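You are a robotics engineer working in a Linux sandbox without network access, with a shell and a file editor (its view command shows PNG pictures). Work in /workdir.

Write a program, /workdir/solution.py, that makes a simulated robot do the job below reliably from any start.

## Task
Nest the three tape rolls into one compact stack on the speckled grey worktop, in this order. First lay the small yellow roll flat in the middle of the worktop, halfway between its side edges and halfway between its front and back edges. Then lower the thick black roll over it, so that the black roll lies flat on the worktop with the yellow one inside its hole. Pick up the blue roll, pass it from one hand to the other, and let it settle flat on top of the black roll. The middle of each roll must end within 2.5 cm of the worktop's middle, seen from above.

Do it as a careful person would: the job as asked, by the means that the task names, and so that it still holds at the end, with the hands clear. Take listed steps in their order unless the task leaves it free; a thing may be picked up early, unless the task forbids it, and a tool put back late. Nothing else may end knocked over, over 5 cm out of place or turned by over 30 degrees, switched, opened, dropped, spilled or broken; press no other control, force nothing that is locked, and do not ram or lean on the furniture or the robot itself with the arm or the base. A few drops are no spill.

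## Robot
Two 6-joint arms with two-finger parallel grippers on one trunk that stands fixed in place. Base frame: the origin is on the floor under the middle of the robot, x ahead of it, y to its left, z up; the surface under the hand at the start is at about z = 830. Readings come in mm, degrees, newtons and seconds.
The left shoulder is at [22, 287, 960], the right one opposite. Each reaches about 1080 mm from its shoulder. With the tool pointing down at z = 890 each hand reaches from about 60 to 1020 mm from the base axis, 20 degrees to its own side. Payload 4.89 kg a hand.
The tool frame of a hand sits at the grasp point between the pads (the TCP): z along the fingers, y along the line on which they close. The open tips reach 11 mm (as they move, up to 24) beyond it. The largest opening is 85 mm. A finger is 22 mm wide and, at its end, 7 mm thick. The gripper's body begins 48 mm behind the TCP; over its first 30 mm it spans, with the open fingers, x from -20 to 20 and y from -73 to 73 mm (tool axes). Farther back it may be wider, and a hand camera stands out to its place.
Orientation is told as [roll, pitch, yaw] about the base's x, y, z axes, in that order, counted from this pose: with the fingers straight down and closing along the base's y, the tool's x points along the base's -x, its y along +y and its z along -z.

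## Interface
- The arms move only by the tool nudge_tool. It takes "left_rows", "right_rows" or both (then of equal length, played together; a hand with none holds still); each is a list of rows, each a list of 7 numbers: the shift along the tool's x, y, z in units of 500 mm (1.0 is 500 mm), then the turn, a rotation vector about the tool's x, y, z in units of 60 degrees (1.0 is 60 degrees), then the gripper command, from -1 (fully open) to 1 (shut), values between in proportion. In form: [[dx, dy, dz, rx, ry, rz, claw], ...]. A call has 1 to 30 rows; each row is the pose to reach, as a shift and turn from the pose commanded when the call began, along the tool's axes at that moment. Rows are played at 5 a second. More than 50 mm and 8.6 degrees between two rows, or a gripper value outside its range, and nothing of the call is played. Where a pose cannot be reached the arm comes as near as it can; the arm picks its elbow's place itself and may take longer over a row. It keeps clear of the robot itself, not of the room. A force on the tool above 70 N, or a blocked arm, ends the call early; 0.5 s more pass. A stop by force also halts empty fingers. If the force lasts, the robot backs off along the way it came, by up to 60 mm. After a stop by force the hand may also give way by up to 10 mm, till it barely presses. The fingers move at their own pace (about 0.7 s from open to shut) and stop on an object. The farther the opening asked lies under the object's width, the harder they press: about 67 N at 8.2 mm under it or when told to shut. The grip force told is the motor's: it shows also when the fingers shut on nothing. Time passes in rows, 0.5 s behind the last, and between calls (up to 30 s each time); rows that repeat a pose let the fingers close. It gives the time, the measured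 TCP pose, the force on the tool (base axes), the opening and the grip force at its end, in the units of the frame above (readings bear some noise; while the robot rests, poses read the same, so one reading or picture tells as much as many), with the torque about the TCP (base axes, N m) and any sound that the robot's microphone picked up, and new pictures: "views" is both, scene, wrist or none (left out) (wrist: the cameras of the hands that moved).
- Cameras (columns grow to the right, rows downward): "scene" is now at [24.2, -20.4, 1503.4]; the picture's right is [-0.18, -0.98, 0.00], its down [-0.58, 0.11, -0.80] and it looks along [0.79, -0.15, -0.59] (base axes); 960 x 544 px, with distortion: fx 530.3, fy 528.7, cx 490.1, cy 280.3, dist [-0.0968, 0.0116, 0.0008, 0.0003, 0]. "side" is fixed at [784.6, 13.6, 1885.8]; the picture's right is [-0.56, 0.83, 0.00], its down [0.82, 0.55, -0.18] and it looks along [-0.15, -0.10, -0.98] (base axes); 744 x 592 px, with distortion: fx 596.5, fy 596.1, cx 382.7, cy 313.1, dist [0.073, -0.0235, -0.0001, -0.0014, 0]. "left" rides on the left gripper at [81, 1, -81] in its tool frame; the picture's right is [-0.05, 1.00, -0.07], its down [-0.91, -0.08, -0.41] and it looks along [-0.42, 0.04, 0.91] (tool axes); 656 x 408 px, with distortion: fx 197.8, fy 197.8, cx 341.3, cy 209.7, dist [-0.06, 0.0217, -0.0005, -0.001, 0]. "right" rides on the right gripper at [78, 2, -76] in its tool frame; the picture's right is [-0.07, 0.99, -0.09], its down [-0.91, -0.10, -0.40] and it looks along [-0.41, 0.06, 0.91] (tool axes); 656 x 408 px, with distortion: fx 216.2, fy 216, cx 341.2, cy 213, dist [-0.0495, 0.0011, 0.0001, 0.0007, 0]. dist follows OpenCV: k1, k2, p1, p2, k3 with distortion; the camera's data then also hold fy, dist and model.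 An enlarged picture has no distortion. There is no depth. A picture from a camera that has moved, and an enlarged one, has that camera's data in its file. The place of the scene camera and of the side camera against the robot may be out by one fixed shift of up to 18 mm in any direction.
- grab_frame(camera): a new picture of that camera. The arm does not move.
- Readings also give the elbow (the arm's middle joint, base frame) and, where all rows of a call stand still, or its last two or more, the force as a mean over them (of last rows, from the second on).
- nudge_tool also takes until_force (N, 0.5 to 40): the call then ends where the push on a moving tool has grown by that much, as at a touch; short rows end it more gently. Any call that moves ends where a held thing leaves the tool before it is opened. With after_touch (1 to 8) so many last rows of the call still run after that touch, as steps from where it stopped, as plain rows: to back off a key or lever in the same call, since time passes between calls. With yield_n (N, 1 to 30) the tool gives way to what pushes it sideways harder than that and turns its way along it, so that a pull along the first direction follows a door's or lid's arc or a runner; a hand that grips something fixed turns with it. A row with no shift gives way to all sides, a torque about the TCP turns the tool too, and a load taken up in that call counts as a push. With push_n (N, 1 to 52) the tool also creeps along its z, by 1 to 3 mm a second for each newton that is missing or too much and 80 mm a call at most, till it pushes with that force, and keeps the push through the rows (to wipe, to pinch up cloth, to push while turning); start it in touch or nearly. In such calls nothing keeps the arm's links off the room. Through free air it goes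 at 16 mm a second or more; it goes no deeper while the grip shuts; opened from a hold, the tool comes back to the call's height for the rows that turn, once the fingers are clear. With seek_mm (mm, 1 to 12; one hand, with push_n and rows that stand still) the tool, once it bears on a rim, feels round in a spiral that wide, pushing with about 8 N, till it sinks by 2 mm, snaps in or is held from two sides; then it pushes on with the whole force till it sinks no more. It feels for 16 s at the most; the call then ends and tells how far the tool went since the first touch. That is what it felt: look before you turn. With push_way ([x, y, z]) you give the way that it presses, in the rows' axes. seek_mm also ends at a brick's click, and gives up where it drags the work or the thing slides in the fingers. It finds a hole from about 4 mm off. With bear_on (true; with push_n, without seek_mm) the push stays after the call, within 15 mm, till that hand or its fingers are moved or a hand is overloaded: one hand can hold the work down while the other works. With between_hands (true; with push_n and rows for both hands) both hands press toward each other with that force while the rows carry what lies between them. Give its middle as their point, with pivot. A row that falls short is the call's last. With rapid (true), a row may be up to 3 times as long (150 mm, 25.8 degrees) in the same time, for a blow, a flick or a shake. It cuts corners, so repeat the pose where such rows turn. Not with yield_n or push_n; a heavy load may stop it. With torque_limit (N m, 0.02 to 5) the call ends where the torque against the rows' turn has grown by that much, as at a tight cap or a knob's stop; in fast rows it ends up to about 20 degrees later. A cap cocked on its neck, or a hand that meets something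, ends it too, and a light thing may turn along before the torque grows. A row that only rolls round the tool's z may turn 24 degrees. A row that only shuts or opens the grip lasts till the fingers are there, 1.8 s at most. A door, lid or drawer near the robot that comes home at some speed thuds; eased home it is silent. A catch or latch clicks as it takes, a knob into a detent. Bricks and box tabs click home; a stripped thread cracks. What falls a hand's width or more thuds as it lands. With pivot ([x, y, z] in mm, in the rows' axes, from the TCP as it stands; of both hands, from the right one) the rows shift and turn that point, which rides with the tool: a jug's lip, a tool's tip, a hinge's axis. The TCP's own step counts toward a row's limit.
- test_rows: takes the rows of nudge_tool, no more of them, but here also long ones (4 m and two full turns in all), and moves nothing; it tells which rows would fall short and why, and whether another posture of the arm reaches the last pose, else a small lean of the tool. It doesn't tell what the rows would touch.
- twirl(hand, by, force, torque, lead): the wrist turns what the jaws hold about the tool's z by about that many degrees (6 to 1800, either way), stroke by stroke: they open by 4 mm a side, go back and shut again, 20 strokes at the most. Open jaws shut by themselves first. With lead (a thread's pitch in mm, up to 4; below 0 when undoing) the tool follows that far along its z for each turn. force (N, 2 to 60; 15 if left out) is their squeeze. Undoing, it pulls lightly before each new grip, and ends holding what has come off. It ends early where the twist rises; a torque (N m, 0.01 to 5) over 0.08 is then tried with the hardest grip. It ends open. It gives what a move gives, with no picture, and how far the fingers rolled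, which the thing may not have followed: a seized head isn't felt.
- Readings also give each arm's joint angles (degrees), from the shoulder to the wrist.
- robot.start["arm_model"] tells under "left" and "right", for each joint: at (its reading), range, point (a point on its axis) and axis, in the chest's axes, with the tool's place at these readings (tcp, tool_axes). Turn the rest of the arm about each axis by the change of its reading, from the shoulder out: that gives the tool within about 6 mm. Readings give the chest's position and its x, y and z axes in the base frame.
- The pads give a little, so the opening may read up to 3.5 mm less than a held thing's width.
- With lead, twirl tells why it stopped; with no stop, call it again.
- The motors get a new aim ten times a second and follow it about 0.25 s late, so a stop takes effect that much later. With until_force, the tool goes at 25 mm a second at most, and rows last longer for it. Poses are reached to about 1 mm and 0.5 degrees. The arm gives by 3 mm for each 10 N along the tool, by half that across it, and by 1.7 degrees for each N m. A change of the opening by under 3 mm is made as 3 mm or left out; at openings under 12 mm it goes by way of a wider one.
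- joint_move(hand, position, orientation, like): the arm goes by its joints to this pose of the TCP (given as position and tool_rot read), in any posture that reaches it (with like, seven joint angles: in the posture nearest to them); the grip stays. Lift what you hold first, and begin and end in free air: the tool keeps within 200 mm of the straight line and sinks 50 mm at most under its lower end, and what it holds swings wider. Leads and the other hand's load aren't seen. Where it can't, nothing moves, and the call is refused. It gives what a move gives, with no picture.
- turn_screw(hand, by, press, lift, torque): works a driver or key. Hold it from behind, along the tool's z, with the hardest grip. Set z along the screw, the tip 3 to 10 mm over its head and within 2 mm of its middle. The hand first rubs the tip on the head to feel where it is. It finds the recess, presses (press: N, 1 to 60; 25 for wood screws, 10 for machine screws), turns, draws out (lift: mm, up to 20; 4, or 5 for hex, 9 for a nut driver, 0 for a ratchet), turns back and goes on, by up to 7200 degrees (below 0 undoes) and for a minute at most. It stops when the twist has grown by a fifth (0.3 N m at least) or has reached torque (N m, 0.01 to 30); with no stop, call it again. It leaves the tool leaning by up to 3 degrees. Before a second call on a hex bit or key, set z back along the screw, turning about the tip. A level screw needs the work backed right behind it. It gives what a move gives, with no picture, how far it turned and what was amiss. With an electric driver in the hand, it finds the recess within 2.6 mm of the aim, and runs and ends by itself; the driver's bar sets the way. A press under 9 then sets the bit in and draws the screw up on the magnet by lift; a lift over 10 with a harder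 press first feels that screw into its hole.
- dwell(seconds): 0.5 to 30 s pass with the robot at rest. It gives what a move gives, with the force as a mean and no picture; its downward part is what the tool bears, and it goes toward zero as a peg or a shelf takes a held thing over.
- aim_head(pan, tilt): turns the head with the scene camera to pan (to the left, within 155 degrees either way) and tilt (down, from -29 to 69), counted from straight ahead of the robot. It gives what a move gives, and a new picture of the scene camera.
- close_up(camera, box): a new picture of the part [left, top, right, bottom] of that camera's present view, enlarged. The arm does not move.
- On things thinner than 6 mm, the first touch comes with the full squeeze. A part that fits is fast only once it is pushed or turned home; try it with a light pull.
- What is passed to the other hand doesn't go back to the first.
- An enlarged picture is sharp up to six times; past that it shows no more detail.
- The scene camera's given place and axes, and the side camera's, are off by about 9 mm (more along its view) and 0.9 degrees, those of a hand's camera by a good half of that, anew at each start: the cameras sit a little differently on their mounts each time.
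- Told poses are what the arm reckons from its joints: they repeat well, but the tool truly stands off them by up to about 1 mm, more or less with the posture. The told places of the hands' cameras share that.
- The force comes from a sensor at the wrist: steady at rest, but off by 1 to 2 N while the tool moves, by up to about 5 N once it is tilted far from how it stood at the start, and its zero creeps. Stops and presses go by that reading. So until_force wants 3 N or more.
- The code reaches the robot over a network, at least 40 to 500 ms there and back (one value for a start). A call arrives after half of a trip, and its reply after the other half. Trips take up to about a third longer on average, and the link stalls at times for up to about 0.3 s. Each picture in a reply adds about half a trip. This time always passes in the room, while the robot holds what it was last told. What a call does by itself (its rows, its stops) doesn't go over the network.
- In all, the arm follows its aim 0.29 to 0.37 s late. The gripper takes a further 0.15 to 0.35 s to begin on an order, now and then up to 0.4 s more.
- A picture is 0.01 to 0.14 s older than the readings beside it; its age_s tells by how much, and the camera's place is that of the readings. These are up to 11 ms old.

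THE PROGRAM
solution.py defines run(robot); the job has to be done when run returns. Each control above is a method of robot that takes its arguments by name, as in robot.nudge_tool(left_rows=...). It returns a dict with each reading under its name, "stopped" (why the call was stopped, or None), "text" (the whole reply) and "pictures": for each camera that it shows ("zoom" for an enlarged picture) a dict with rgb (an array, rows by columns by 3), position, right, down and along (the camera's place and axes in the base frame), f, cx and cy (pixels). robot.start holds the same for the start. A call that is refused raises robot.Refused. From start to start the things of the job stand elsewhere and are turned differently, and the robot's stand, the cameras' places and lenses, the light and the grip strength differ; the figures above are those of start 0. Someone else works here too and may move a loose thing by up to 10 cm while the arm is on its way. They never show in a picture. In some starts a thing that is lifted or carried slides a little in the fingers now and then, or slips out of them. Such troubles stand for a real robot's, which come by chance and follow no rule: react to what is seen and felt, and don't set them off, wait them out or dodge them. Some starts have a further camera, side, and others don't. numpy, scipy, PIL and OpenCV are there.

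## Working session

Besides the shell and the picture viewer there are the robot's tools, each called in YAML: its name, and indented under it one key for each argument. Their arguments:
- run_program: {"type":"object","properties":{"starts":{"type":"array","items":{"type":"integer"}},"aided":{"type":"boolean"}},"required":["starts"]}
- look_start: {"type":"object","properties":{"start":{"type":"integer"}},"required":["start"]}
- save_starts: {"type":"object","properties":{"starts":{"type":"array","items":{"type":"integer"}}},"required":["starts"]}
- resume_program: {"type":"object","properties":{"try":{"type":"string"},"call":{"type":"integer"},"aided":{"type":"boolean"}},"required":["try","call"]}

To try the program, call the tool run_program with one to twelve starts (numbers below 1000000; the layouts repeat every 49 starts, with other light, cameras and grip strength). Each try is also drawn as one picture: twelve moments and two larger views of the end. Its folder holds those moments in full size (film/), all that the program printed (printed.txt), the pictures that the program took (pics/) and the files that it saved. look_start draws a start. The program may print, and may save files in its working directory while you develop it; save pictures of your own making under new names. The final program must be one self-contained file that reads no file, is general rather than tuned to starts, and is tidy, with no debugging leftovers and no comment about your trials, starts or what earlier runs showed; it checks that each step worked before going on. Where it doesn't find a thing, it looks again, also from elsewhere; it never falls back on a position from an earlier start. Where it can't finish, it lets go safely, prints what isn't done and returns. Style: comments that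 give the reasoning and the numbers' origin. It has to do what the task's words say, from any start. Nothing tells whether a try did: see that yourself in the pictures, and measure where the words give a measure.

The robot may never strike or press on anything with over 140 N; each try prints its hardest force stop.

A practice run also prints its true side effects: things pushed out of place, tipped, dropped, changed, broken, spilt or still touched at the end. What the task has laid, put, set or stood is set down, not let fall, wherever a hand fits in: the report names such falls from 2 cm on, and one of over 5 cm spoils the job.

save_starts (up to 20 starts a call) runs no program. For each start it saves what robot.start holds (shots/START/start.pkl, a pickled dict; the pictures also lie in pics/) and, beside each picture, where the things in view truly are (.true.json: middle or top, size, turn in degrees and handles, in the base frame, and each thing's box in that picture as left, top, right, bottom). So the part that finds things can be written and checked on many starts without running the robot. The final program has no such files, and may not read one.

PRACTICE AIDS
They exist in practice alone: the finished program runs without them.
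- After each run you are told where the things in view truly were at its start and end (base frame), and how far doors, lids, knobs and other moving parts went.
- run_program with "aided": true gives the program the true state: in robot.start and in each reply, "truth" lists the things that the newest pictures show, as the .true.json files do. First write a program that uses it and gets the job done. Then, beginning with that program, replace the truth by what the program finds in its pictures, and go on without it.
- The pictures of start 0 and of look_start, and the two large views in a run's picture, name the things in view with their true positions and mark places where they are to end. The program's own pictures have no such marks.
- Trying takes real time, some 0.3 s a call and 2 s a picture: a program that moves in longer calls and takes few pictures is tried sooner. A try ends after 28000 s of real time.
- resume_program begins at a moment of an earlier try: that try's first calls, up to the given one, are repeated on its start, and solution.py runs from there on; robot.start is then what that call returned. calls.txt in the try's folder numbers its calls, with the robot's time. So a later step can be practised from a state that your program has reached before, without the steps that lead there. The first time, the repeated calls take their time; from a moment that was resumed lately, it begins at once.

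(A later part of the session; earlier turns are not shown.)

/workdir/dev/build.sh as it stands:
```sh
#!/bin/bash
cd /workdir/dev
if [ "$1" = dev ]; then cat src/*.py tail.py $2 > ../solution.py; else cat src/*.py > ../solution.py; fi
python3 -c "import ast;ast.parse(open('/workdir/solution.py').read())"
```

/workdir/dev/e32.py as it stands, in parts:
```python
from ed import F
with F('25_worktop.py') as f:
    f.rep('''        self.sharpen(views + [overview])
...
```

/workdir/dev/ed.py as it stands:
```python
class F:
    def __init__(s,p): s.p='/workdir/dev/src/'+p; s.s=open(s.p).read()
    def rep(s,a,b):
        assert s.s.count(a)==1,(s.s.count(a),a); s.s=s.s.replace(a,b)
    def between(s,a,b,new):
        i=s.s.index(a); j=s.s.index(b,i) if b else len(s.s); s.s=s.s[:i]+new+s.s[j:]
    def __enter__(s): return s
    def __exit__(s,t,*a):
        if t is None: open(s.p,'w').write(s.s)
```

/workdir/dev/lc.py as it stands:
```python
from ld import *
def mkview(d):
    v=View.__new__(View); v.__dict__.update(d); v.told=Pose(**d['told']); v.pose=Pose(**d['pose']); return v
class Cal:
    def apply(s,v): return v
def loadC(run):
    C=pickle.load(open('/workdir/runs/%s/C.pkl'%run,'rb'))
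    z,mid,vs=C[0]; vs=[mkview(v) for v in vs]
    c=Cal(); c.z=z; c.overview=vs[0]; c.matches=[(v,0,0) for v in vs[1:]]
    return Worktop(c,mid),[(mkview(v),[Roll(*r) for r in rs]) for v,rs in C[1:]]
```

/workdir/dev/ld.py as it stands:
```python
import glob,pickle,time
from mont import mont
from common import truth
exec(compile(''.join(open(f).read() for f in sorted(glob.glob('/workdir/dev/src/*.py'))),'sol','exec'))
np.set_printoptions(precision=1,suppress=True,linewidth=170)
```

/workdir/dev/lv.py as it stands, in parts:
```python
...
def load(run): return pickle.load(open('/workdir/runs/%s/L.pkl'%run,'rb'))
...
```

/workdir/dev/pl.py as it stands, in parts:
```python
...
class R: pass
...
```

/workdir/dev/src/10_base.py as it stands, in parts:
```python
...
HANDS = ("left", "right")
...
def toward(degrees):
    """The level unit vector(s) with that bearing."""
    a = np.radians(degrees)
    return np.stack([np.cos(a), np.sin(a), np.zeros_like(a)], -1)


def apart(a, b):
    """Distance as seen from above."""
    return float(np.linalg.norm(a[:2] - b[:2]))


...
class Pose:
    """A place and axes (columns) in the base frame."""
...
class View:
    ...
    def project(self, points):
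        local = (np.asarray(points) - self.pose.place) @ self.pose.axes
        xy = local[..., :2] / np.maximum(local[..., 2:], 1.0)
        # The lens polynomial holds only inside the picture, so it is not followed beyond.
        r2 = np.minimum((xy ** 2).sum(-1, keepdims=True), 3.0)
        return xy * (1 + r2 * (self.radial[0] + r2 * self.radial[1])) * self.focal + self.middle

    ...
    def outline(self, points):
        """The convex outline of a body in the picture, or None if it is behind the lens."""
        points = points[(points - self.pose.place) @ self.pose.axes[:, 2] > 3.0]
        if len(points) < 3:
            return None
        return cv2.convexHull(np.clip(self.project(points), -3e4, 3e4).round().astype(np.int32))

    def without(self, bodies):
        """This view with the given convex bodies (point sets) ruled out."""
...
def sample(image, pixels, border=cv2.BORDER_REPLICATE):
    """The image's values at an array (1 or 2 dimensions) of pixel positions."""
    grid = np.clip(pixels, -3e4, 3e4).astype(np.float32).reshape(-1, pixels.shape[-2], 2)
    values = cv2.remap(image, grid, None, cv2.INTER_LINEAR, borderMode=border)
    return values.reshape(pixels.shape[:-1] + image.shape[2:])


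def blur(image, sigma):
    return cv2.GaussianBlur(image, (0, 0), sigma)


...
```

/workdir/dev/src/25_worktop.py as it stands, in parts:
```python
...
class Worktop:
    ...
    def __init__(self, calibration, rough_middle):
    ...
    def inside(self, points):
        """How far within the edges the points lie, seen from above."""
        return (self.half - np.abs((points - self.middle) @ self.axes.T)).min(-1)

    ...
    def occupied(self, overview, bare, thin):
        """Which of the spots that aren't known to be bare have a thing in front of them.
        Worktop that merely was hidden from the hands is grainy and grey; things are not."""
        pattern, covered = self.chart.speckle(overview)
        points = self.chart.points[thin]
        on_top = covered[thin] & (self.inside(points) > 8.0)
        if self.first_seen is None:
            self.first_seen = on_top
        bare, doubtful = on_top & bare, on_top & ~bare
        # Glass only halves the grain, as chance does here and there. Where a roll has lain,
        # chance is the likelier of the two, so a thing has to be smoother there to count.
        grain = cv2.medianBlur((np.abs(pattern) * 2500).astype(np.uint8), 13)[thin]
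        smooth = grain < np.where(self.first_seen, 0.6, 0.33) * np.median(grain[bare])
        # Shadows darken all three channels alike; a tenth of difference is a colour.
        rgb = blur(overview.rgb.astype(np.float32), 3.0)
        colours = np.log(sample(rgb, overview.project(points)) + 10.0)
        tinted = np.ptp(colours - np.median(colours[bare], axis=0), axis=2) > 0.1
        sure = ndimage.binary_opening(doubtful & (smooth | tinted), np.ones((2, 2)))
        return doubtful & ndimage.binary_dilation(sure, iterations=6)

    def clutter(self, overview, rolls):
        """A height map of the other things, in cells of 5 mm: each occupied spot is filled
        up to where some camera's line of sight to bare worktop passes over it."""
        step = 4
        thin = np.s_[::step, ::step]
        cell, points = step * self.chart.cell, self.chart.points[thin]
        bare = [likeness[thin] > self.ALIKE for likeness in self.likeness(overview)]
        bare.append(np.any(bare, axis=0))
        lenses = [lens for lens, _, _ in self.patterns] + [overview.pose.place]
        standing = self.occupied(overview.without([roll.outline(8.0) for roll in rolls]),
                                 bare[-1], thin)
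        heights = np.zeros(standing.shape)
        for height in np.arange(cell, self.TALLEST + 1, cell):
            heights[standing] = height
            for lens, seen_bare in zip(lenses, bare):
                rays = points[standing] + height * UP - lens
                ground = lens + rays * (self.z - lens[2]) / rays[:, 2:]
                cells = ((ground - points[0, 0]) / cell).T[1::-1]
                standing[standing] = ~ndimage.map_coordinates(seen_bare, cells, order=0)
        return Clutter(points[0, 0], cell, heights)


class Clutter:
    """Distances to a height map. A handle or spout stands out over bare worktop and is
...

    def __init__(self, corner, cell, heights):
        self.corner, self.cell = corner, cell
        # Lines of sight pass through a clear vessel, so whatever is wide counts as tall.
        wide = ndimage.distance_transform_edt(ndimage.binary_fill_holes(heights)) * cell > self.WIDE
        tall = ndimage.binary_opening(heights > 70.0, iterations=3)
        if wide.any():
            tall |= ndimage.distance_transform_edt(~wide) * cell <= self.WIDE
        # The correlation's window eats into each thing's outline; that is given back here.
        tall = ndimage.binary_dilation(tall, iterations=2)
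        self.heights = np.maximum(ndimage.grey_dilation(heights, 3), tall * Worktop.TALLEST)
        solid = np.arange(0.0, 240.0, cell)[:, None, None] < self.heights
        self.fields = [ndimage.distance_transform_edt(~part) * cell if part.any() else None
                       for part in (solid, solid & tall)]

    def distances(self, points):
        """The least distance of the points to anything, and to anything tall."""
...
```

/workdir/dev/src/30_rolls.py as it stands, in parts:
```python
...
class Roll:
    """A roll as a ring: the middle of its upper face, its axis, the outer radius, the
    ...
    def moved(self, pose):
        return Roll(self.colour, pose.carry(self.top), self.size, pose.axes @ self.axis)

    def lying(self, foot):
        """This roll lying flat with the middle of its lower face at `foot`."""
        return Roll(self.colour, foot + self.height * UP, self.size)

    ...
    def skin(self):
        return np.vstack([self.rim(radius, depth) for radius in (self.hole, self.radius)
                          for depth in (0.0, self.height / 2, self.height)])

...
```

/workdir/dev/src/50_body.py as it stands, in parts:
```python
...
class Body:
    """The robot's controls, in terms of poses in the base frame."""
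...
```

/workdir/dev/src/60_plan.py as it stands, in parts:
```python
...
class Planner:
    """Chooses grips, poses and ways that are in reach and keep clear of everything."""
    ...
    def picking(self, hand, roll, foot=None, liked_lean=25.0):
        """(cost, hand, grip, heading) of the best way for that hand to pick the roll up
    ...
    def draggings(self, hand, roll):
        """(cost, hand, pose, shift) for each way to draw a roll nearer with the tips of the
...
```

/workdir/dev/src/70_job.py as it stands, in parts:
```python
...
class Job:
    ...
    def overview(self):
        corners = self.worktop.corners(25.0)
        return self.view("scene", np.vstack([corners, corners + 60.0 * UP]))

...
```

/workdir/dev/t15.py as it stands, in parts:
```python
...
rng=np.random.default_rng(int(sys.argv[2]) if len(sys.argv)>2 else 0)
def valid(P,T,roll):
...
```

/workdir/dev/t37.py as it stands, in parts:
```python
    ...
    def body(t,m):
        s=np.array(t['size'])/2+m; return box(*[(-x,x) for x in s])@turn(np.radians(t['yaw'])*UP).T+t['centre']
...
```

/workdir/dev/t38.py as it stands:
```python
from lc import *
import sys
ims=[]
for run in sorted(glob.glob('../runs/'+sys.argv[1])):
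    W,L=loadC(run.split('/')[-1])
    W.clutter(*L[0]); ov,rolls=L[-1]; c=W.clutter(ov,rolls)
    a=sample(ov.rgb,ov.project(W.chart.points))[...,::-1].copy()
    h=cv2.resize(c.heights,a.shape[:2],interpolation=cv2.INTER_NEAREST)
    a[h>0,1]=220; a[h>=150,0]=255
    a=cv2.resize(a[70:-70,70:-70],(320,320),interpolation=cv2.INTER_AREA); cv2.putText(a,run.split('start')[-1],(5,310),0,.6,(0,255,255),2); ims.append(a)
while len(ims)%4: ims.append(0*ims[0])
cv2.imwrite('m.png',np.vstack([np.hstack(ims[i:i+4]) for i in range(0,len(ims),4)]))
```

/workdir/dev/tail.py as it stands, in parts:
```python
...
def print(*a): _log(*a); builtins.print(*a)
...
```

run_program:
  starts: [1030,1082,1133,1184,1235,1286,1337,1388,1444,1494,1552,1602]
  aided: true

```text
start 1030: the program ran to its end; ended at 271 s after 155 calls; force stops 0; side effects: none; picture: runs/018_start1030/film.png
truly, at the start (base frame, mm): insulating tape middle [856.0, 131.0, 938.0], turned 170.0 degrees; hobby chest worktop top [948.0, 36.0, 928.0], turned -129.0 degrees; duct tape middle [889.0, 305.0, 954.0], turned 42.0 degrees; masking tape middle [630.0, -32.0, 941.0], turned 41.0 degrees
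truly, at the end (base frame, mm): insulating tape middle [946.0, 34.0, 938.0], turned 167.0 degrees; hobby chest worktop top [948.0, 36.0, 928.0], turned -129.0 degrees; duct tape middle [946.0, 34.0, 954.0], turned 27.0 degrees; masking tape middle [945.0, 33.0, 993.0], turned -31.0 degrees; lid middle [431.0, -723.0, 1061.0], turned -129.0 degrees; green filament spool middle [572.0, -601.0, 984.0], turned -139.0 degrees; silica bead jar middle [431.0, -723.0, 1013.0], turned -129.0 degrees
truly, parts that move: top hobby chest drawer slides from 0 (shut) to 479 (open) mm: 0 at the start, 0 to 0 on the way, 0 at the end; second hobby chest drawer slides from 0 (shut) to 479 (open) mm: 0 at the start, 0 to 0 on the way, 0 at the end
done; off the middle by 2 mm (blue), 2 mm (black), 1 mm (yellow)

start 1082: the program ran to its end; ended at 293 s after 155 calls; force stops 0; side effects: none; picture: runs/018_start1082/film.png
truly, at the start (base frame, mm): insulating tape middle [876.0, -167.0, 929.0], turned 142.0 degrees; hobby chest worktop top [893.0, -48.0, 919.0], turned -135.0 degrees; duct tape middle [863.0, 228.0, 944.0], turned -145.0 degrees; masking tape middle [641.0, -159.0, 932.0], turned 24.0 degrees; purple filament spool middle [615.0, -453.0, 973.0], turned -68.0 degrees
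truly, at the end (base frame, mm): insulating tape middle [892.0, -49.0, 929.0], turned 149.0 degrees; hobby chest worktop top [893.0, -48.0, 919.0], turned -135.0 degrees; duct tape middle [893.0, -48.0, 944.0], turned 178.0 degrees; masking tape middle [893.0, -49.0, 982.0], turned -64.0 degrees; green filament spool middle [519.0, -628.0, 973.0], turned 162.0 degrees; purple filament spool middle [615.0, -453.0, 973.0], turned -68.0 degrees; lid middle [317.0, -736.0, 1049.0], turned -135.0 degrees; silica bead jar middle [317.0, -736.0, 1002.0], turned -135.0 degrees
truly, parts that move: top hobby chest drawer slides from 0 (shut) to 468 (open) mm: 0 at the start, 0 to 0 on the way, 0 at the end; second hobby chest drawer slides from 0 (shut) to 468 (open) mm: 0 at the start, 0 to 0 on the way, 0 at the end; third hobby chest drawer slides from 0 (shut) to 468 (open) mm: 0 at the start, 0 to 0 on the way, 0 at the end
done; off the middle by 1 mm (blue), 2 mm (black), 1 mm (yellow)

start 1133: the program ran to its end; ended at 303 s after 153 calls; force stops 0; side effects: none; picture: runs/018_start1133/film.png
truly, at the start (base frame, mm): insulating tape middle [841.0, -125.0, 865.0], turned 152.0 degrees; hobby chest worktop top [903.0, -201.0, 856.0], turned -139.0 degrees; duct tape middle [910.0, 55.0, 880.0], turned 78.0 degrees; masking tape middle [702.0, -223.0, 868.0], turned 145.0 degrees; purple filament spool middle [644.0, -613.0, 907.0], turned -51.0 degrees; paint brush middle [861.0, -463.0, 864.0], turned -91.0 degrees; green filament spool middle [480.0, -746.0, 907.0], turned -140.0 degrees
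truly, at the end (base frame, mm): insulating tape middle [901.0, -202.0, 865.0], turned 147.0 degrees; hobby chest worktop top [903.0, -201.0, 856.0], turned -139.0 degrees; duct tape middle [902.0, -202.0, 880.0], turned 54.0 degrees; masking tape middle [901.0, -202.0, 915.0], turned 46.0 degrees; purple filament spool middle [644.0, -613.0, 907.0], turned -51.0 degrees; green filament spool middle [480.0, -746.0, 907.0], turned -140.0 degrees; lid middle [324.0, -798.0, 977.0], turned -139.0 degrees; silica bead jar middle [324.0, -798.0, 933.0], turned -139.0 degrees
truly, parts that move: top hobby chest drawer slides from 0 (shut) to 434 (open) mm: 0 at the start, 0 to 0 on the way, 0 at the end; second hobby chest drawer slides from 0 (shut) to 434 (open) mm: 0 at the start, 0 to 0 on the way, 0 at the end; third hobby chest drawer slides from 0 (shut) to 434 (open) mm: 0 at the start, 0 to 0 on the way, 0 at the end
done; off the middle by 1 mm (blue), 1 mm (black), 1 mm (yellow)

start 1184: the program ran to its end; ended at 318 s after 165 calls; force stops 0; side effects: none; picture: runs/018_start1184/film.png
truly, at the start (base frame, mm): insulating tape middle [707.0, 75.0, 828.0], turned 56.0 degrees; hobby chest worktop top [920.0, 19.0, 819.0], turned -131.0 degrees; duct tape middle [1006.0, 235.0, 842.0], turned -134.0 degrees; masking tape middle [613.0, -16.0, 831.0], turned 18.0 degrees; purple filament spool middle [712.0, -447.0, 868.0], turned -31.0 degrees; green filament spool middle [575.0, -530.0, 868.0], turned -141.0 degrees
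truly, at the end (base frame, mm): insulating tape middle [918.0, 18.0, 828.0], turned 63.0 degrees; hobby chest worktop top [920.0, 19.0, 819.0], turned -131.0 degrees; duct tape middle [918.0, 18.0, 842.0], turned -127.0 degrees; masking tape middle [918.0, 18.0, 876.0], turned -28.0 degrees; lid middle [449.0, -632.0, 936.0], turned -131.0 degrees; silica bead jar middle [449.0, -632.0, 894.0], turned -131.0 degrees; green filament spool middle [575.0, -530.0, 868.0], turned -141.0 degrees; white desiccant cup middle [349.0, -733.0, 884.0], turned -131.0 degrees; purple filament spool middle [712.0, -447.0, 868.0], turned -31.0 degrees
truly, parts that move: top hobby chest drawer slides from 0 (shut) to 419 (open) mm: 0 at the start, 0 to 0 on the way, 0 at the end; second hobby chest drawer slides from 0 (shut) to 419 (open) mm: 0 at the start, 0 to 0 on the way, 0 at the end; third hobby chest drawer slides from 0 (shut) to 419 (open) mm: 0 at the start, 0 to 0 on the way, 0 at the end
setback: the yellow roll is no longer where it was
done; off the middle by 2 mm (blue), 2 mm (black), 1 mm (yellow)

start 1235: the program ran to its end; ended at 249 s after 150 calls; force stops 0; side effects: none; picture: runs/018_start1235/film.png
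truly, at the start (base frame, mm): insulating tape middle [715.0, 122.0, 934.0], turned -29.0 degrees; hobby chest worktop top [883.0, -40.0, 924.0], turned -133.0 degrees; duct tape middle [1041.0, 140.0, 949.0], turned 129.0 degrees; masking tape middle [613.0, 11.0, 937.0], turned 36.0 degrees; purple filament spool middle [650.0, -466.0, 979.0], turned -34.0 degrees; paint brush middle [865.0, -323.0, 933.0], turned -26.0 degrees
truly, at the end (base frame, mm): insulating tape middle [881.0, -40.0, 934.0], turned -34.0 degrees; hobby chest worktop top [883.0, -40.0, 924.0], turned -133.0 degrees; duct tape middle [880.0, -39.0, 949.0], turned 139.0 degrees; masking tape middle [880.0, -39.0, 988.0], turned -32.0 degrees; green filament spool middle [474.0, -642.0, 979.0], turned -143.0 degrees; purple filament spool middle [650.0, -466.0, 979.0], turned -34.0 degrees; lid middle [328.0, -753.0, 1055.0], turned -133.0 degrees; silica bead jar middle [328.0, -753.0, 1008.0], turned -133.0 degrees
truly, parts that move: top hobby chest drawer slides from 0 (shut) to 471 (open) mm: 0 at the start, 0 to 0 on the way, 0 at the end; second hobby chest drawer slides from 0 (shut) to 471 (open) mm: 0 at the start, 0 to 0 on the way, 0 at the end; third hobby chest drawer slides from 0 (shut) to 471 (open) mm: 0 at the start, 0 to 0 on the way, 0 at the end
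done; off the middle by 2 mm (blue), 1 mm (black), 0 mm (yellow)

start 1286: the program ran to its end; ended at 250 s after 147 calls; force stops 0; side effects: none; picture: runs/018_start1286/film.png
truly, at the start (base frame, mm): insulating tape middle [989.0, 127.0, 932.0], turned 148.0 degrees; hobby chest worktop top [926.0, -23.0, 922.0], turned -130.0 degrees; duct tape middle [822.0, 230.0, 947.0], turned -56.0 degrees; masking tape middle [718.0, -69.0, 935.0], turned -137.0 degrees
truly, at the end (base frame, mm): insulating tape middle [924.0, -22.0, 932.0], turned 138.0 degrees; hobby chest worktop top [926.0, -23.0, 922.0], turned -130.0 degrees; duct tape middle [924.0, -22.0, 947.0], turned -77.0 degrees; masking tape middle [924.0, -23.0, 986.0], turned 147.0 degrees; green filament spool middle [540.0, -650.0, 977.0], turned -140.0 degrees; lid middle [398.0, -767.0, 1054.0], turned -130.0 degrees; silica bead jar middle [398.0, -767.0, 1006.0], turned -130.0 degrees; purple filament spool middle [702.0, -467.0, 977.0], turned -62.0 degrees
truly, parts that move: top hobby chest drawer slides from 0 (shut) to 476 (open) mm: 0 at the start, 0 to 0 on the way, 0 at the end; second hobby chest drawer slides from 0 (shut) to 476 (open) mm: 0 at the start, 0 to 0 on the way, 0 at the end
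done; off the middle by 1 mm (blue), 1 mm (black), 1 mm (yellow)

start 1337: the program ran to its end; ended at 292 s after 179 calls; force stops 0; side effects: none; picture: runs/018_start1337/film.png
truly, at the start (base frame, mm): insulating tape middle [719.0, 32.0, 866.0], turned -74.0 degrees; hobby chest worktop top [889.0, -60.0, 856.0], turned -135.0 degrees; duct tape middle [1009.0, 65.0, 880.0], turned -44.0 degrees; masking tape middle [655.0, -154.0, 868.0], turned 35.0 degrees; purple filament spool middle [607.0, -443.0, 907.0], turned -80.0 degrees; paint brush middle [892.0, -262.0, 865.0], turned -54.0 degrees; mug middle [1000.0, -200.0, 899.0], turned 100.0 degrees; green filament spool middle [463.0, -576.0, 907.0], turned 171.0 degrees
truly, at the end (base frame, mm): insulating tape middle [887.0, -60.0, 866.0], turned -74.0 degrees; hobby chest worktop top [889.0, -60.0, 856.0], turned -135.0 degrees; duct tape middle [887.0, -60.0, 880.0], turned -53.0 degrees; masking tape middle [887.0, -60.0, 915.0], turned -50.0 degrees; lid middle [337.0, -647.0, 977.0], turned -130.0 degrees; green filament spool middle [463.0, -576.0, 907.0], turned 171.0 degrees; silica bead jar middle [337.0, -647.0, 933.0], turned -130.0 degrees; purple filament spool middle [607.0, -443.0, 907.0], turned -80.0 degrees; white desiccant cup middle [240.0, -791.0, 923.0], turned -135.0 degrees
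truly, parts that move: top hobby chest drawer slides from 0 (shut) to 434 (open) mm: 0 at the start, 0 to 0 on the way, 0 at the end; second hobby chest drawer slides from 0 (shut) to 434 (open) mm: 0 at the start, 0 to 0 on the way, 0 at the end; third hobby chest drawer slides from 0 (shut) to 434 (open) mm: 0 at the start, 0 to 0 on the way, 0 at the end
setback: the black roll is no longer where it was
setback: the black roll has slipped from the fingers
done; off the middle by 1 mm (blue), 1 mm (black), 0 mm (yellow)

start 1388: the program ran to its end; ended at 249 s after 152 calls; force stops 0; side effects: none; picture: runs/018_start1388/film.png
truly, at the start (base frame, mm): insulating tape middle [705.0, 7.0, 836.0], turned -67.0 degrees; hobby chest worktop top [877.0, -116.0, 827.0], turned -135.0 degrees; duct tape middle [912.0, 71.0, 850.0], turned -127.0 degrees; masking tape middle [666.0, -160.0, 839.0], turned 68.0 degrees; paint brush middle [809.0, -336.0, 835.0], turned -81.0 degrees; purple filament spool middle [621.0, -515.0, 876.0], turned -75.0 degrees; mug middle [976.0, -236.0, 870.0], turned 72.0 degrees; green filament spool middle [494.0, -643.0, 876.0], turned -145.0 degrees
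truly, at the end (base frame, mm): insulating tape middle [874.0, -116.0, 836.0], turned -68.0 degrees; hobby chest worktop top [877.0, -116.0, 827.0], turned -135.0 degrees; duct tape middle [874.0, -115.0, 850.0], turned -138.0 degrees; masking tape middle [873.0, -115.0, 884.0], turned -5.0 degrees; green filament spool middle [494.0, -643.0, 876.0], turned -145.0 degrees; lid middle [361.0, -738.0, 945.0], turned -135.0 degrees; purple filament spool middle [621.0, -515.0, 876.0], turned -75.0 degrees; silica bead jar middle [361.0, -738.0, 902.0], turned -135.0 degrees
truly, parts that move: top hobby chest drawer slides from 0 (shut) to 422 (open) mm: 0 at the start, 0 to 0 on the way, 0 at the end; second hobby chest drawer slides from 0 (shut) to 422 (open) mm: 0 at the start, 0 to 0 on the way, 0 at the end; third hobby chest drawer slides from 0 (shut) to 422 (open) mm: 0 at the start, 0 to 0 on the way, 0 at the end
done; off the middle by 4 mm (blue), 3 mm (black), 2 mm (yellow)

start 1444: the program ran to its end; ended at 285 s after 159 calls; force stops 0; side effects: none; picture: runs/018_start1444/film.png
truly, at the start (base frame, mm): insulating tape middle [569.0, -40.0, 819.0], turned -174.0 degrees; hobby chest worktop top [876.0, -54.0, 810.0], turned -136.0 degrees; duct tape middle [808.0, 158.0, 832.0], turned 136.0 degrees; masking tape middle [696.0, -97.0, 822.0], turned -114.0 degrees; purple filament spool middle [645.0, -433.0, 858.0], turned -24.0 degrees; paint brush middle [877.0, -234.0, 817.0], turned -44.0 degrees; mug middle [997.0, -201.0, 858.0], turned 43.0 degrees; green filament spool middle [495.0, -564.0, 858.0], turned -146.0 degrees
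truly, at the end (base frame, mm): insulating tape middle [874.0, -54.0, 819.0], turned -165.0 degrees; hobby chest worktop top [876.0, -54.0, 810.0], turned -136.0 degrees; duct tape middle [874.0, -54.0, 832.0], turned 125.0 degrees; masking tape middle [874.0, -54.0, 866.0], turned 160.0 degrees; lid middle [363.0, -654.0, 925.0], turned -136.0 degrees; green filament spool middle [495.0, -564.0, 858.0], turned -146.0 degrees; silica bead jar middle [363.0, -654.0, 883.0], turned -136.0 degrees; purple filament spool middle [645.0, -433.0, 858.0], turned -24.0 degrees; white desiccant cup middle [257.0, -745.0, 874.0], turned -136.0 degrees
truly, parts that move: top hobby chest drawer slides from 0 (shut) to 412 (open) mm: 0 at the start, 0 to 0 on the way, 0 at the end; second hobby chest drawer slides from 0 (shut) to 412 (open) mm: 0 at the start, 0 to 0 on the way, 0 at the end; third hobby chest drawer slides from 0 (shut) to 412 (open) mm: 0 at the start, 0 to 0 on the way, 0 at the end
setback: the blue roll is no longer where it was
done; off the middle by 1 mm (blue), 1 mm (black), 0 mm (yellow)

start 1494: the program ran to its end; ended at 279 s after 155 calls; force stops 0; side effects: none; picture: runs/018_start1494/film.png
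truly, at the start (base frame, mm): insulating tape middle [796.0, -72.0, 924.0], turned 45.0 degrees; hobby chest worktop top [887.0, -64.0, 914.0], turned -135.0 degrees; duct tape middle [864.0, 144.0, 939.0], turned -150.0 degrees; masking tape middle [700.0, -163.0, 927.0], turned -34.0 degrees; purple filament spool middle [620.0, -447.0, 968.0], turned -126.0 degrees
truly, at the end (base frame, mm): insulating tape middle [885.0, -64.0, 924.0], turned 43.0 degrees; hobby chest worktop top [887.0, -64.0, 914.0], turned -135.0 degrees; duct tape middle [885.0, -64.0, 939.0], turned -162.0 degrees; masking tape middle [884.0, -65.0, 977.0], turned -101.0 degrees; green filament spool middle [477.0, -624.0, 968.0], turned -86.0 degrees; purple filament spool middle [620.0, -447.0, 968.0], turned -126.0 degrees; lid middle [316.0, -752.0, 1044.0], turned -135.0 degrees; silica bead jar middle [316.0, -752.0, 997.0], turned -135.0 degrees
truly, parts that move: top hobby chest drawer slides from 0 (shut) to 467 (open) mm: 0 at the start, 0 to 0 on the way, 0 at the end; second hobby chest drawer slides from 0 (shut) to 467 (open) mm: 0 at the start, 0 to 0 on the way, 0 at the end; third hobby chest drawer slides from 0 (shut) to 467 (open) mm: 0 at the start, 0 to 0 on the way, 0 at the end
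done; off the middle by 2 mm (blue), 1 mm (black), 0 mm (yellow)

start 1552: the program ran to its end; ended at 274 s after 168 calls; force stops 0; side effects: none; picture: runs/018_start1552/film.png
truly, at the start (base frame, mm): insulating tape middle [917.0, -179.0, 857.0], turned 118.0 degrees; hobby chest worktop top [910.0, -87.0, 847.0], turned -133.0 degrees; duct tape middle [853.0, 112.0, 871.0], turned -130.0 degrees; masking tape middle [656.0, -46.0, 859.0], turned 77.0 degrees; purple filament spool middle [617.0, -473.0, 898.0], turned -63.0 degrees; paint brush middle [883.0, -288.0, 855.0], turned -67.0 degrees; green filament spool middle [507.0, -654.0, 898.0], turned 157.0 degrees
truly, at the end (base frame, mm): insulating tape middle [908.0, -88.0, 857.0], turned 65.0 degrees; hobby chest worktop top [910.0, -87.0, 847.0], turned -133.0 degrees; duct tape middle [907.0, -87.0, 871.0], turned -143.0 degrees; masking tape middle [907.0, -86.0, 906.0], turned 14.0 degrees; purple filament spool middle [617.0, -473.0, 898.0], turned -63.0 degrees; green filament spool middle [507.0, -654.0, 898.0], turned 157.0 degrees; lid middle [395.0, -735.0, 968.0], turned -133.0 degrees; silica bead jar middle [395.0, -735.0, 924.0], turned -133.0 degrees; white desiccant cup middle [288.0, -834.0, 915.0], turned -133.0 degrees
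truly, parts that move: top hobby chest drawer slides from 0 (shut) to 432 (open) mm: 0 at the start, 0 to 0 on the way, 0 at the end; second hobby chest drawer slides from 0 (shut) to 432 (open) mm: 0 at the start, 0 to 0 on the way, 0 at the end; third hobby chest drawer slides from 0 (shut) to 432 (open) mm: 0 at the start, 0 to 0 on the way, 0 at the end
setback: the yellow roll is no longer where it was
setback: no hand can get at the yellow roll
done; off the middle by 2 mm (blue), 1 mm (black), 0 mm (yellow)

start 1602: the program ran to its end; ended at 283 s after 160 calls; force stops 0; side effects: none; picture: runs/018_start1602/film.png
truly, at the start (base frame, mm): insulating tape middle [691.0, 2.0, 943.0], turned 37.0 degrees; hobby chest worktop top [883.0, -125.0, 934.0], turned -137.0 degrees; duct tape middle [877.0, 70.0, 960.0], turned -144.0 degrees; masking tape middle [603.0, -132.0, 947.0], turned -38.0 degrees; purple filament spool middle [584.0, -517.0, 990.0], turned -71.0 degrees
truly, at the end (base frame, mm): insulating tape middle [880.0, -125.0, 943.0], turned 23.0 degrees; hobby chest worktop top [883.0, -125.0, 934.0], turned -137.0 degrees; duct tape middle [880.0, -124.0, 960.0], turned -163.0 degrees; masking tape middle [879.0, -124.0, 999.0], turned 25.0 degrees; purple filament spool middle [584.0, -517.0, 990.0], turned -71.0 degrees; green filament spool middle [409.0, -771.0, 990.0], turned -125.0 degrees; lid middle [263.0, -806.0, 1068.0], turned -137.0 degrees; silica bead jar middle [263.0, -806.0, 1019.0], turned -137.0 degrees
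truly, parts that move: top hobby chest drawer slides from 0 (shut) to 480 (open) mm: 0 at the start, 0 to 0 on the way, 0 at the end; second hobby chest drawer slides from 0 (shut) to 480 (open) mm: 0 at the start, 0 to 0 on the way, 0 at the end
setback: the yellow roll is no longer where it was
done; off the middle by 3 mm (blue), 1 mm (black), 1 mm (yellow)
```

```bash
cd /workdir/dev && python3 t38.py '018*' && grep -n -B9 -A8 "no hand can" ../runs/018_start1552/log.txt | sed -E 's/ \[[0-9. ]+\] true/ true/' | cut -c1-150
```

```text
8-setback: the yellow roll is no longer where it was
9-   #45 confirm scene blue q1.00 [656.2 -46.1 859. ] t0.0 true [656.0, -46.0, 859.0] t0 ERR [ 0.2 -0.1 -0. ] 0.0 0.0s
10-   #45 confirm scene black q1.00 [852.8 111.9 870.1] t0.0 true [853.0, 112.0, 871.0] t0 ERR [-0.2 -0.1 -0.9] 0.0 0.0s
11-   #45 confirm scene yellow q0.09 None true [953.0, -239.0, 857.0] t0 0.0s
12-   #45 flat scene yellow q1.00 [ 953.2 -239.5  856.6] t0.0 true [953.0, -239.0, 857.0] t0 ERR [ 0.2 -0.5 -0.4] 0.0 0.2s
13-   picking left yellow None 0.1s
14-   picking right yellow None 0.1s
15-   picking left yellow None 0.1s
16-   picking right yellow None 0.1s
17:setback: no hand can get at the yellow roll
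18-   #47 confirm scene blue q1.00 [656.3 -46.  859. ] t0.0 true [656.0, -46.0, 859.0] t0 ERR [ 0.3 -0.  -0. ] 0.0 0.0s
19-   #47 confirm scene black q1.00 [852.8 112.  870.1] t0.0 true [853.0, 112.0, 871.0] t0 ERR [-0.2 -0.  -0.9] 0.0 0.0s
20-   #47 confirm scene yellow q1.00 [ 953.3 -239.5  856.6] t0.0 true [953.0, -239.0, 857.0] t0 ERR [ 0.3 -0.5 -0.4] 0.0 0.0s
21-   picking left yellow None 0.2s
22-   picking right yellow 4.4 side 0 lean 25 depth 15 head 81 0.4s
23-   #50 confirm right yellow q0.94 [ 953.5 -239.5  856.6] t0.0 true [953.0, -239.0, 857.0] t0 ERR [ 0.5 -0.5 -0.4] 0.0 0.0s
24-   #58 confirm right yellow q0.93 [ 953.5 -239.3  856.6] t0.0 true [953.0, -239.0, 857.0] t0 ERR [ 0.5 -0.3 -0.4] 0.0 0.0s
25-   #59 shut right yellow gap 63.7 exp 63.7 [0.1, 0.5, 2.0] [-0.11, 0.02, 0.06]
```

View /workdir/dev/m.png

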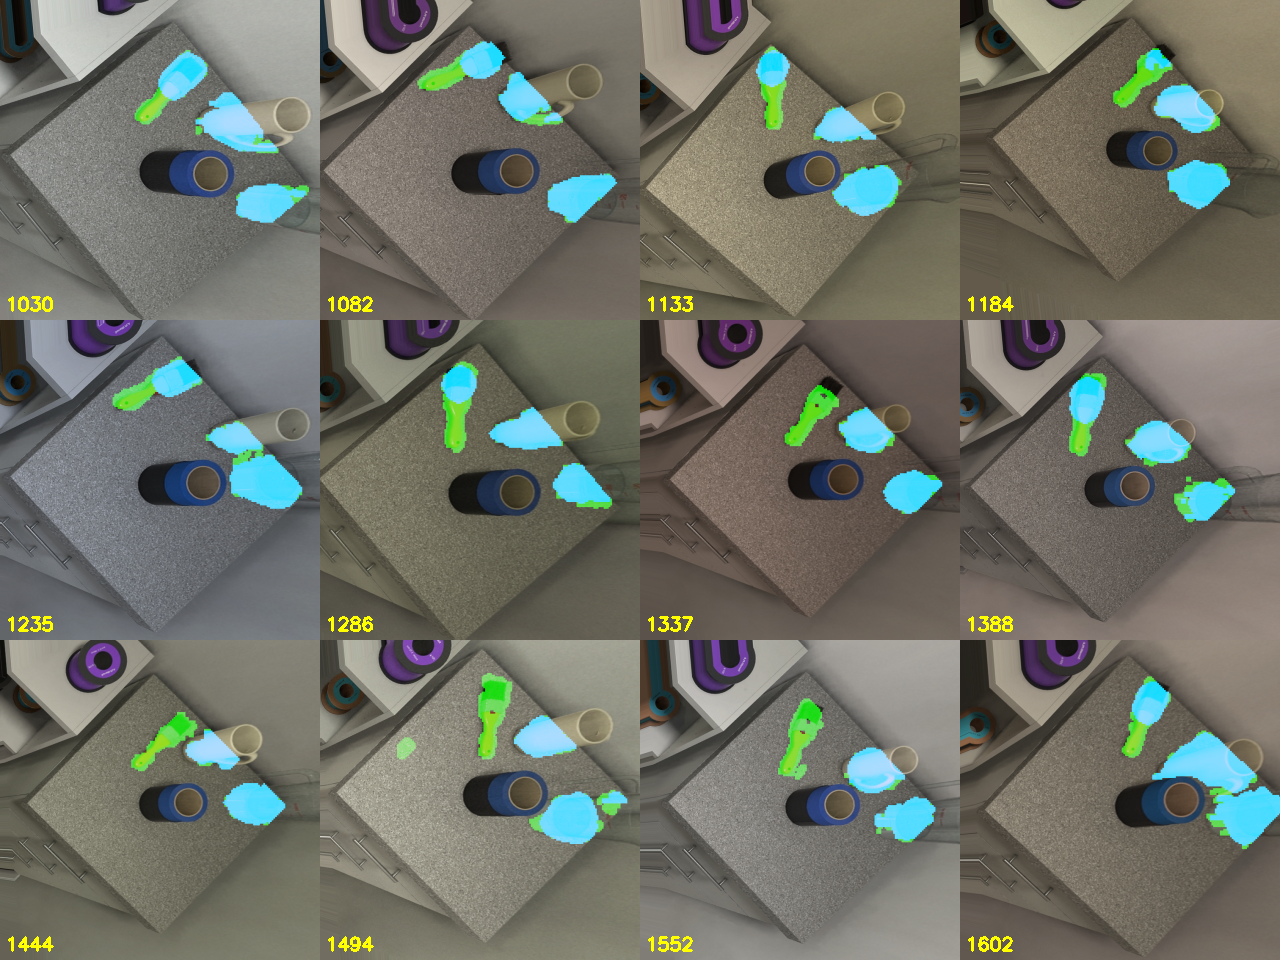

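```bash
cd /workdir/dev && cat > t39.py <<'EOF'
from lc import *
W,L=loadC('018_start1552'); ims=[]
for ov,rolls in L[:3]:
    c=W.clutter(ov,rolls)
    a=sample(ov.rgb,ov.project(W.chart.points))[...,::-1].copy()
    h=cv2.resize(c.heights,a.shape[:2],interpolation=cv2.INTER_NEAREST)
    b=a.copy(); b[h>0]=cv2.applyColorMap((h*1.7).astype(np.uint8),2)[h>0]
    s=np.s_[200:500,350:700]
    ims.append(np.vstack([a[s],b[s]]))
cv2.imwrite('m.png',np.hstack(ims))
EOF
python3 t39.py
```

```text
(no output)
```

View /workdir/dev/m.png

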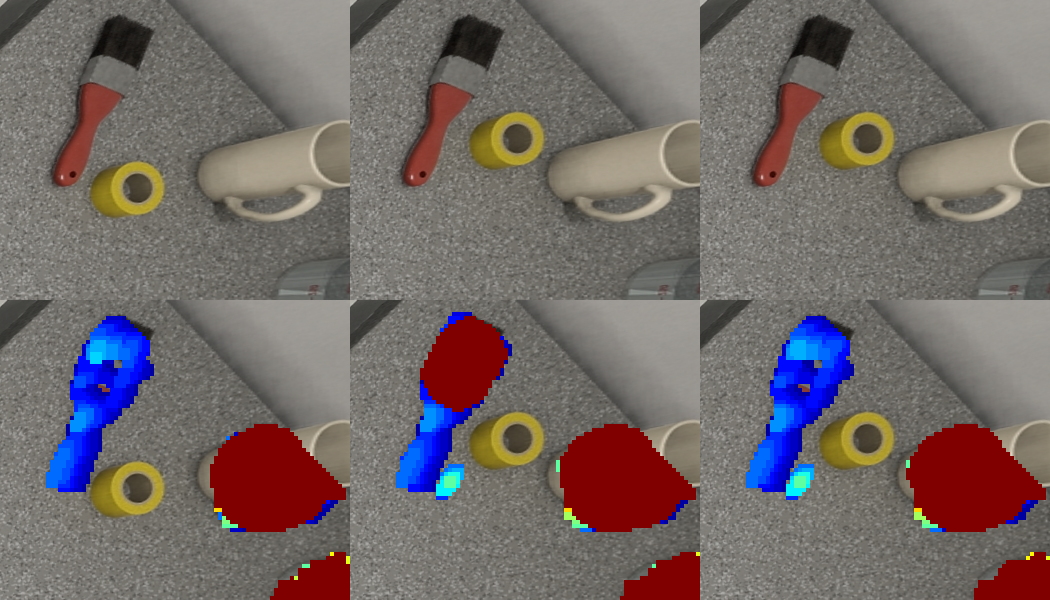

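```bash
cd /workdir/dev && cat > e33.py <<'EOF'
from ed import F
with F('25_worktop.py') as f:
    f.rep('''        """Which of the spots that aren't known to be bare have a thing in front of them.
        Worktop that merely was hidden from the hands is grainy and grey; things are not."""''','''        """Which of the spots that aren't known to be bare have a thing in front of them, and
        where that is surely opaque. Worktop that merely was hidden from the hands is grainy
        and grey; things are not."""''')
    f.between('''        # Shadows darken all three''','''    def clutter(self''','''        rgb = blur(overview.rgb.astype(np.float32), 3.0)
        colours = np.log(sample(rgb, overview.project(points)) + 10.0)
        colours -= np.median(colours[bare], axis=0)
        # Shadows and glass dim all three channels alike, and by less than half.
        tinted = np.ptp(colours, axis=2) > 0.1
        opaque = ndimage.binary_opening(colours.min(2) < np.log(0.5), np.ones((3, 3)))
        sure = ndimage.binary_opening(doubtful & (smooth | tinted), np.ones((2, 2)))
        return doubtful & ndimage.binary_dilation(sure, iterations=6), opaque

''')
    f.rep('''        standing = self.occupied(overview.without([roll.outline(8.0) for roll in rolls]),
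                                 bare[-1], thin)''','''        standing, opaque = self.occupied(
            overview.without([roll.outline(8.0) for roll in rolls]), bare[-1], thin)''')
    f.rep('''Clutter(points[0, 0], cell, heights)''','''Clutter(points[0, 0], cell, heights, opaque)''')
    f.rep('''def __init__(self, corner, cell, heights):''','''def __init__(self, corner, cell, heights, opaque):''')
    f.rep('''        # Lines of sight pass through a clear vessel, so whatever is wide counts as tall.
        wide = ndimage.distance_transform_edt(ndimage.binary_fill_holes(heights)) * cell > self.WIDE
''','''        # Lines of sight pass through glass, so what is wide and may be clear counts as tall.
        clear = ndimage.binary_fill_holes(heights) & ~opaque
        wide = ndimage.distance_transform_edt(clear) * cell > self.WIDE
''')
EOF
python3 e33.py && python3 t38.py '018*' && cat > t40.py <<'EOF'
import sys; pat=sys.argv[1]; sys.argv=sys.argv[:1]
import lc, t15
from t15 import *
for run in sorted(glob.glob('../runs/'+pat)):
    run=run.split('/')[-1]
    st,S=pickle.load(open('/workdir/runs/%s/P.pkl'%run,'rb')); T=S[-1]['T']
    W,L=lc.loadC(run); r=R(); r.start=st; P=Planner(Body(r),W); W.clutter(*L[0]); P.clutter=W.clutter(*L[-1])
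    P.rolls={c:Roll(c,*v) for c,v in S[0]['rolls'].items()}; res=[]
    for colour,N in (('yellow',40),('black',16)):
        r0=P.rolls[colour]; n=nd=0
        for a in np.arange(N)*360/N:
            r=r0.moved(Pose(toward(a)*rng.uniform(50,100),np.eye(3)))
            if not valid(P,T,r): continue
            P.rolls[colour]=r; n+=1
            hands=sorted(HANDS,key=lambda h:apart(r.top,P.body.arms[h].shoulder))
            if P.clutter.distances(r.skin())[0]>90 and apart(r.top,P.body.arms[hands[0]].shoulder)<1000 and W.inside(r.top)>100 and min(o.distances(r.skin()).min() for o in P.rolls.values() if o is not r)>40: continue
            if not any(P.picking(h,r,None) for h in hands):
                nd+=1
                if not any(any(True for _ in P.draggings(h,r)) for h in hands):
                    res.append((colour,r.top.round().tolist(),round(apart(r.top,P.body.arms[hands[0]].shoulder)),[round(x) for x in P.clutter.distances(r.skin())]))
        res.append((n,nd))
        P.rolls[colour]=r0.lying(W.middle)
    print(run,res,flush=True)
EOF
(timeout 500 python3 t40.py '018_start1[012]*' > o1.txt 2>&1 & timeout 500 python3 t40.py '018_start1[3-6]*' > o2.txt 2>&1; wait); cut -c1-520 o1.txt o2.txt
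```

```text
018_start1030 [(37, 0), (13, 0)]
018_start1082 [(35, 0), (11, 0)]
018_start1133 [(38, 0), (13, 0)]
018_start1184 [(21, 0), (6, 0)]
018_start1235 [(23, 0), (9, 0)]
018_start1286 [(40, 2), (10, 0)]
018_start1337 [(37, 0), (11, 0)]
018_start1388 [(27, 0), (14, 0)]
018_start1444 [(12, 0), (10, 0)]
018_start1494 [(30, 0), (16, 0)]
018_start1552 [(20, 0), (14, 0)]
018_start1602 [(28, 0), (16, 0)]
```

View /workdir/dev/m.png

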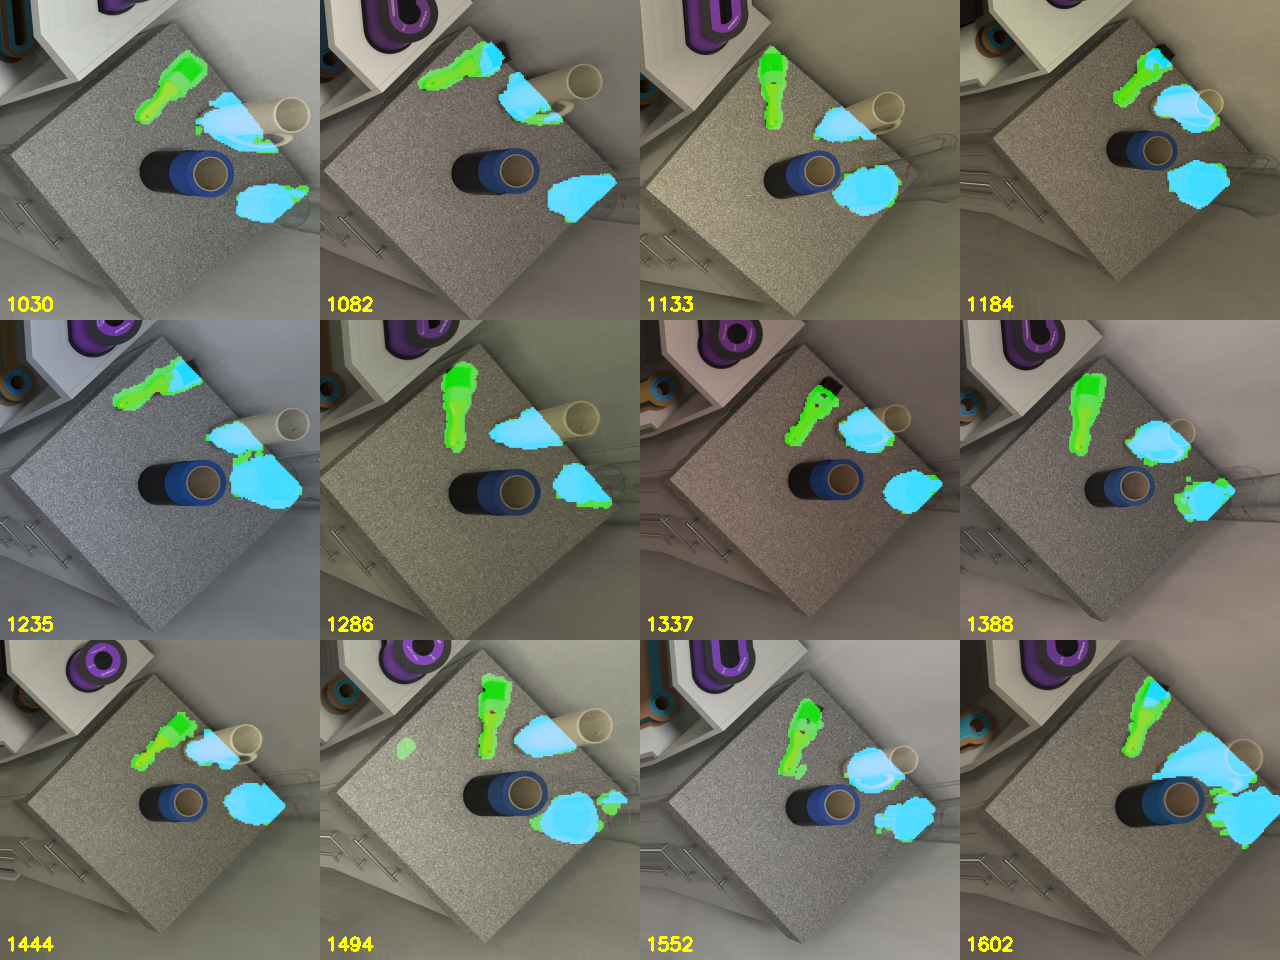

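```bash
cd /workdir/dev && ./build.sh && awk 'length>100{print FILENAME": "FNR": "length}' ../solution.py; sed -n '/def headroom/,/^class Clutter/p' ../solution.py; sed -n '/    def strain/,/def headings/p' ../solution.py; cp ../solution.py final_v2.py
```

```text
    def headroom(self, points, radius=0.0):
        """How far balls round the points are above the top. What stands on the furniture
        alongside isn't mapped; from 25 mm out it is taken as a bank as high as a mug."""
        bank = np.clip(2.0 * (radius - self.inside(points) - 25.0), 0.0, 95.0)
        return points[..., 2] - radius - self.z - bank

    def corners(self, margin):
        signs = np.array([[1, 1], [1, -1], [-1, -1], [-1, 1]])
        return self.middle + signs * (self.half + margin) @ self.axes

    def occupied(self, overview, bare, thin):
        """Which of the spots that aren't known to be bare have a thing in front of them, and
        where that is surely opaque. Worktop that merely was hidden from the hands is grainy
        and grey; things are not."""
        pattern, covered = self.chart.speckle(overview)
        points = self.chart.points[thin]
        on_top = covered[thin] & (self.inside(points) > 8.0)
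        if self.first_seen is None:
            self.first_seen = on_top
        bare, doubtful = on_top & bare, on_top & ~bare
        # Glass only halves the grain, as chance does here and there. Where a roll has lain,
        # chance is the likelier of the two, so a thing has to be smoother there to count.
        grain = cv2.medianBlur((np.abs(pattern) * 2500).astype(np.uint8), 13)[thin]
        smooth = grain < np.where(self.first_seen, 0.6, 0.33) * np.median(grain[bare])
        rgb = blur(overview.rgb.astype(np.float32), 3.0)
        colours = np.log(sample(rgb, overview.project(points)) + 10.0)
        colours -= np.median(colours[bare], axis=0)
        # Shadows and glass dim all three channels alike, and by less than half.
        tinted = np.ptp(colours, axis=2) > 0.1
        opaque = ndimage.binary_opening(colours.min(2) < np.log(0.5), np.ones((3, 3)))
        sure = ndimage.binary_opening(doubtful & (smooth | tinted), np.ones((2, 2)))
        return doubtful & ndimage.binary_dilation(sure, iterations=6), opaque

    def clutter(self, overview, rolls):
        """A height map of the other things, in cells of 5 mm: each occupied spot is filled
        up to where some camera's line of sight to bare worktop passes over it."""
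        step = 4
        thin = np.s_[::step, ::step]
        cell, points = step * self.chart.cell, self.chart.points[thin]
        bare = [likeness[thin] > self.ALIKE for likeness in self.likeness(overview)]
        bare.append(np.any(bare, axis=0))
        lenses = [lens for lens, _, _ in self.patterns] + [overview.pose.place]
        standing, opaque = self.occupied(
            overview.without([roll.outline(8.0) for roll in rolls]), bare[-1], thin)
        heights = np.zeros(standing.shape)
        for height in np.arange(cell, self.TALLEST + 1, cell):
            heights[standing] = height
            for lens, seen_bare in zip(lenses, bare):
                rays = points[standing] + height * UP - lens
                ground = lens + rays * (self.z - lens[2]) / rays[:, 2:]
                cells = ((ground - points[0, 0]) / cell).T[1::-1]
                standing[standing] = ~ndimage.map_coordinates(seen_bare, cells, order=0)
        return Clutter(points[0, 0], cell, heights, opaque)


class Clutter:
    def strain(self, hand, poses, least_bend=14.0):
        """What these poses cost the arm, or None if it can't safely take one of them."""
        arm, cost = self.body.arms[hand], 0.0
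        for pose in poses:
            angles = arm.solve(pose, least_bend)
            if angles is None:
                return None
            wrist = np.vstack([np.linspace(a, b, 5) for a, b in arm.links(angles)[1:]])
            # The wrist stays 20 mm over the thickest roll and clear of all else, and its
            # middle stays within the edges that have walls behind them.
            room = min(wrist[:, 2].min() - arm.LINK_RADIUS - self.worktop.z - 70.0,
                       self.worktop.headroom(wrist, arm.LINK_RADIUS).min(),
                       -self.worktop.beyond(wrist).max() / 2)
            if self.clutter is not None:
                room = min(room, self.clutter.distances(wrist)[0] - arm.LINK_RADIUS)
            if room < 0.0:
                return None
            cost = max(cost, (max(35.0 - angles[arm.ELBOW], 0.0) / 12) ** 2
                       + (max(20.0 - room, 0.0) / 8) ** 2)
        return cost

    def best_pose(self, hand, poses, points, colour):
        """(cost, pose, index) of the least crowded pose that the arm can take and rise from."""
        costs = [self.crowding(pose.carry(points), colour) + 0.1 * i / len(poses)
                 + 15.0 * sum(map(pose.is_like, self.failed)) for i, pose in enumerate(poses)]
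        best = None
        for i in np.argsort(costs):
            if costs[i] >= (best[0] if best else self.TOUCHING):
                break
            strain = self.strain(hand, [poses[i].shifted(self.HOVER * UP), poses[i]])
            if strain is not None:
                best = cheapest([best, (costs[i] + strain, poses[i], i)])
        return best

    def headings(self, hand, point):
```

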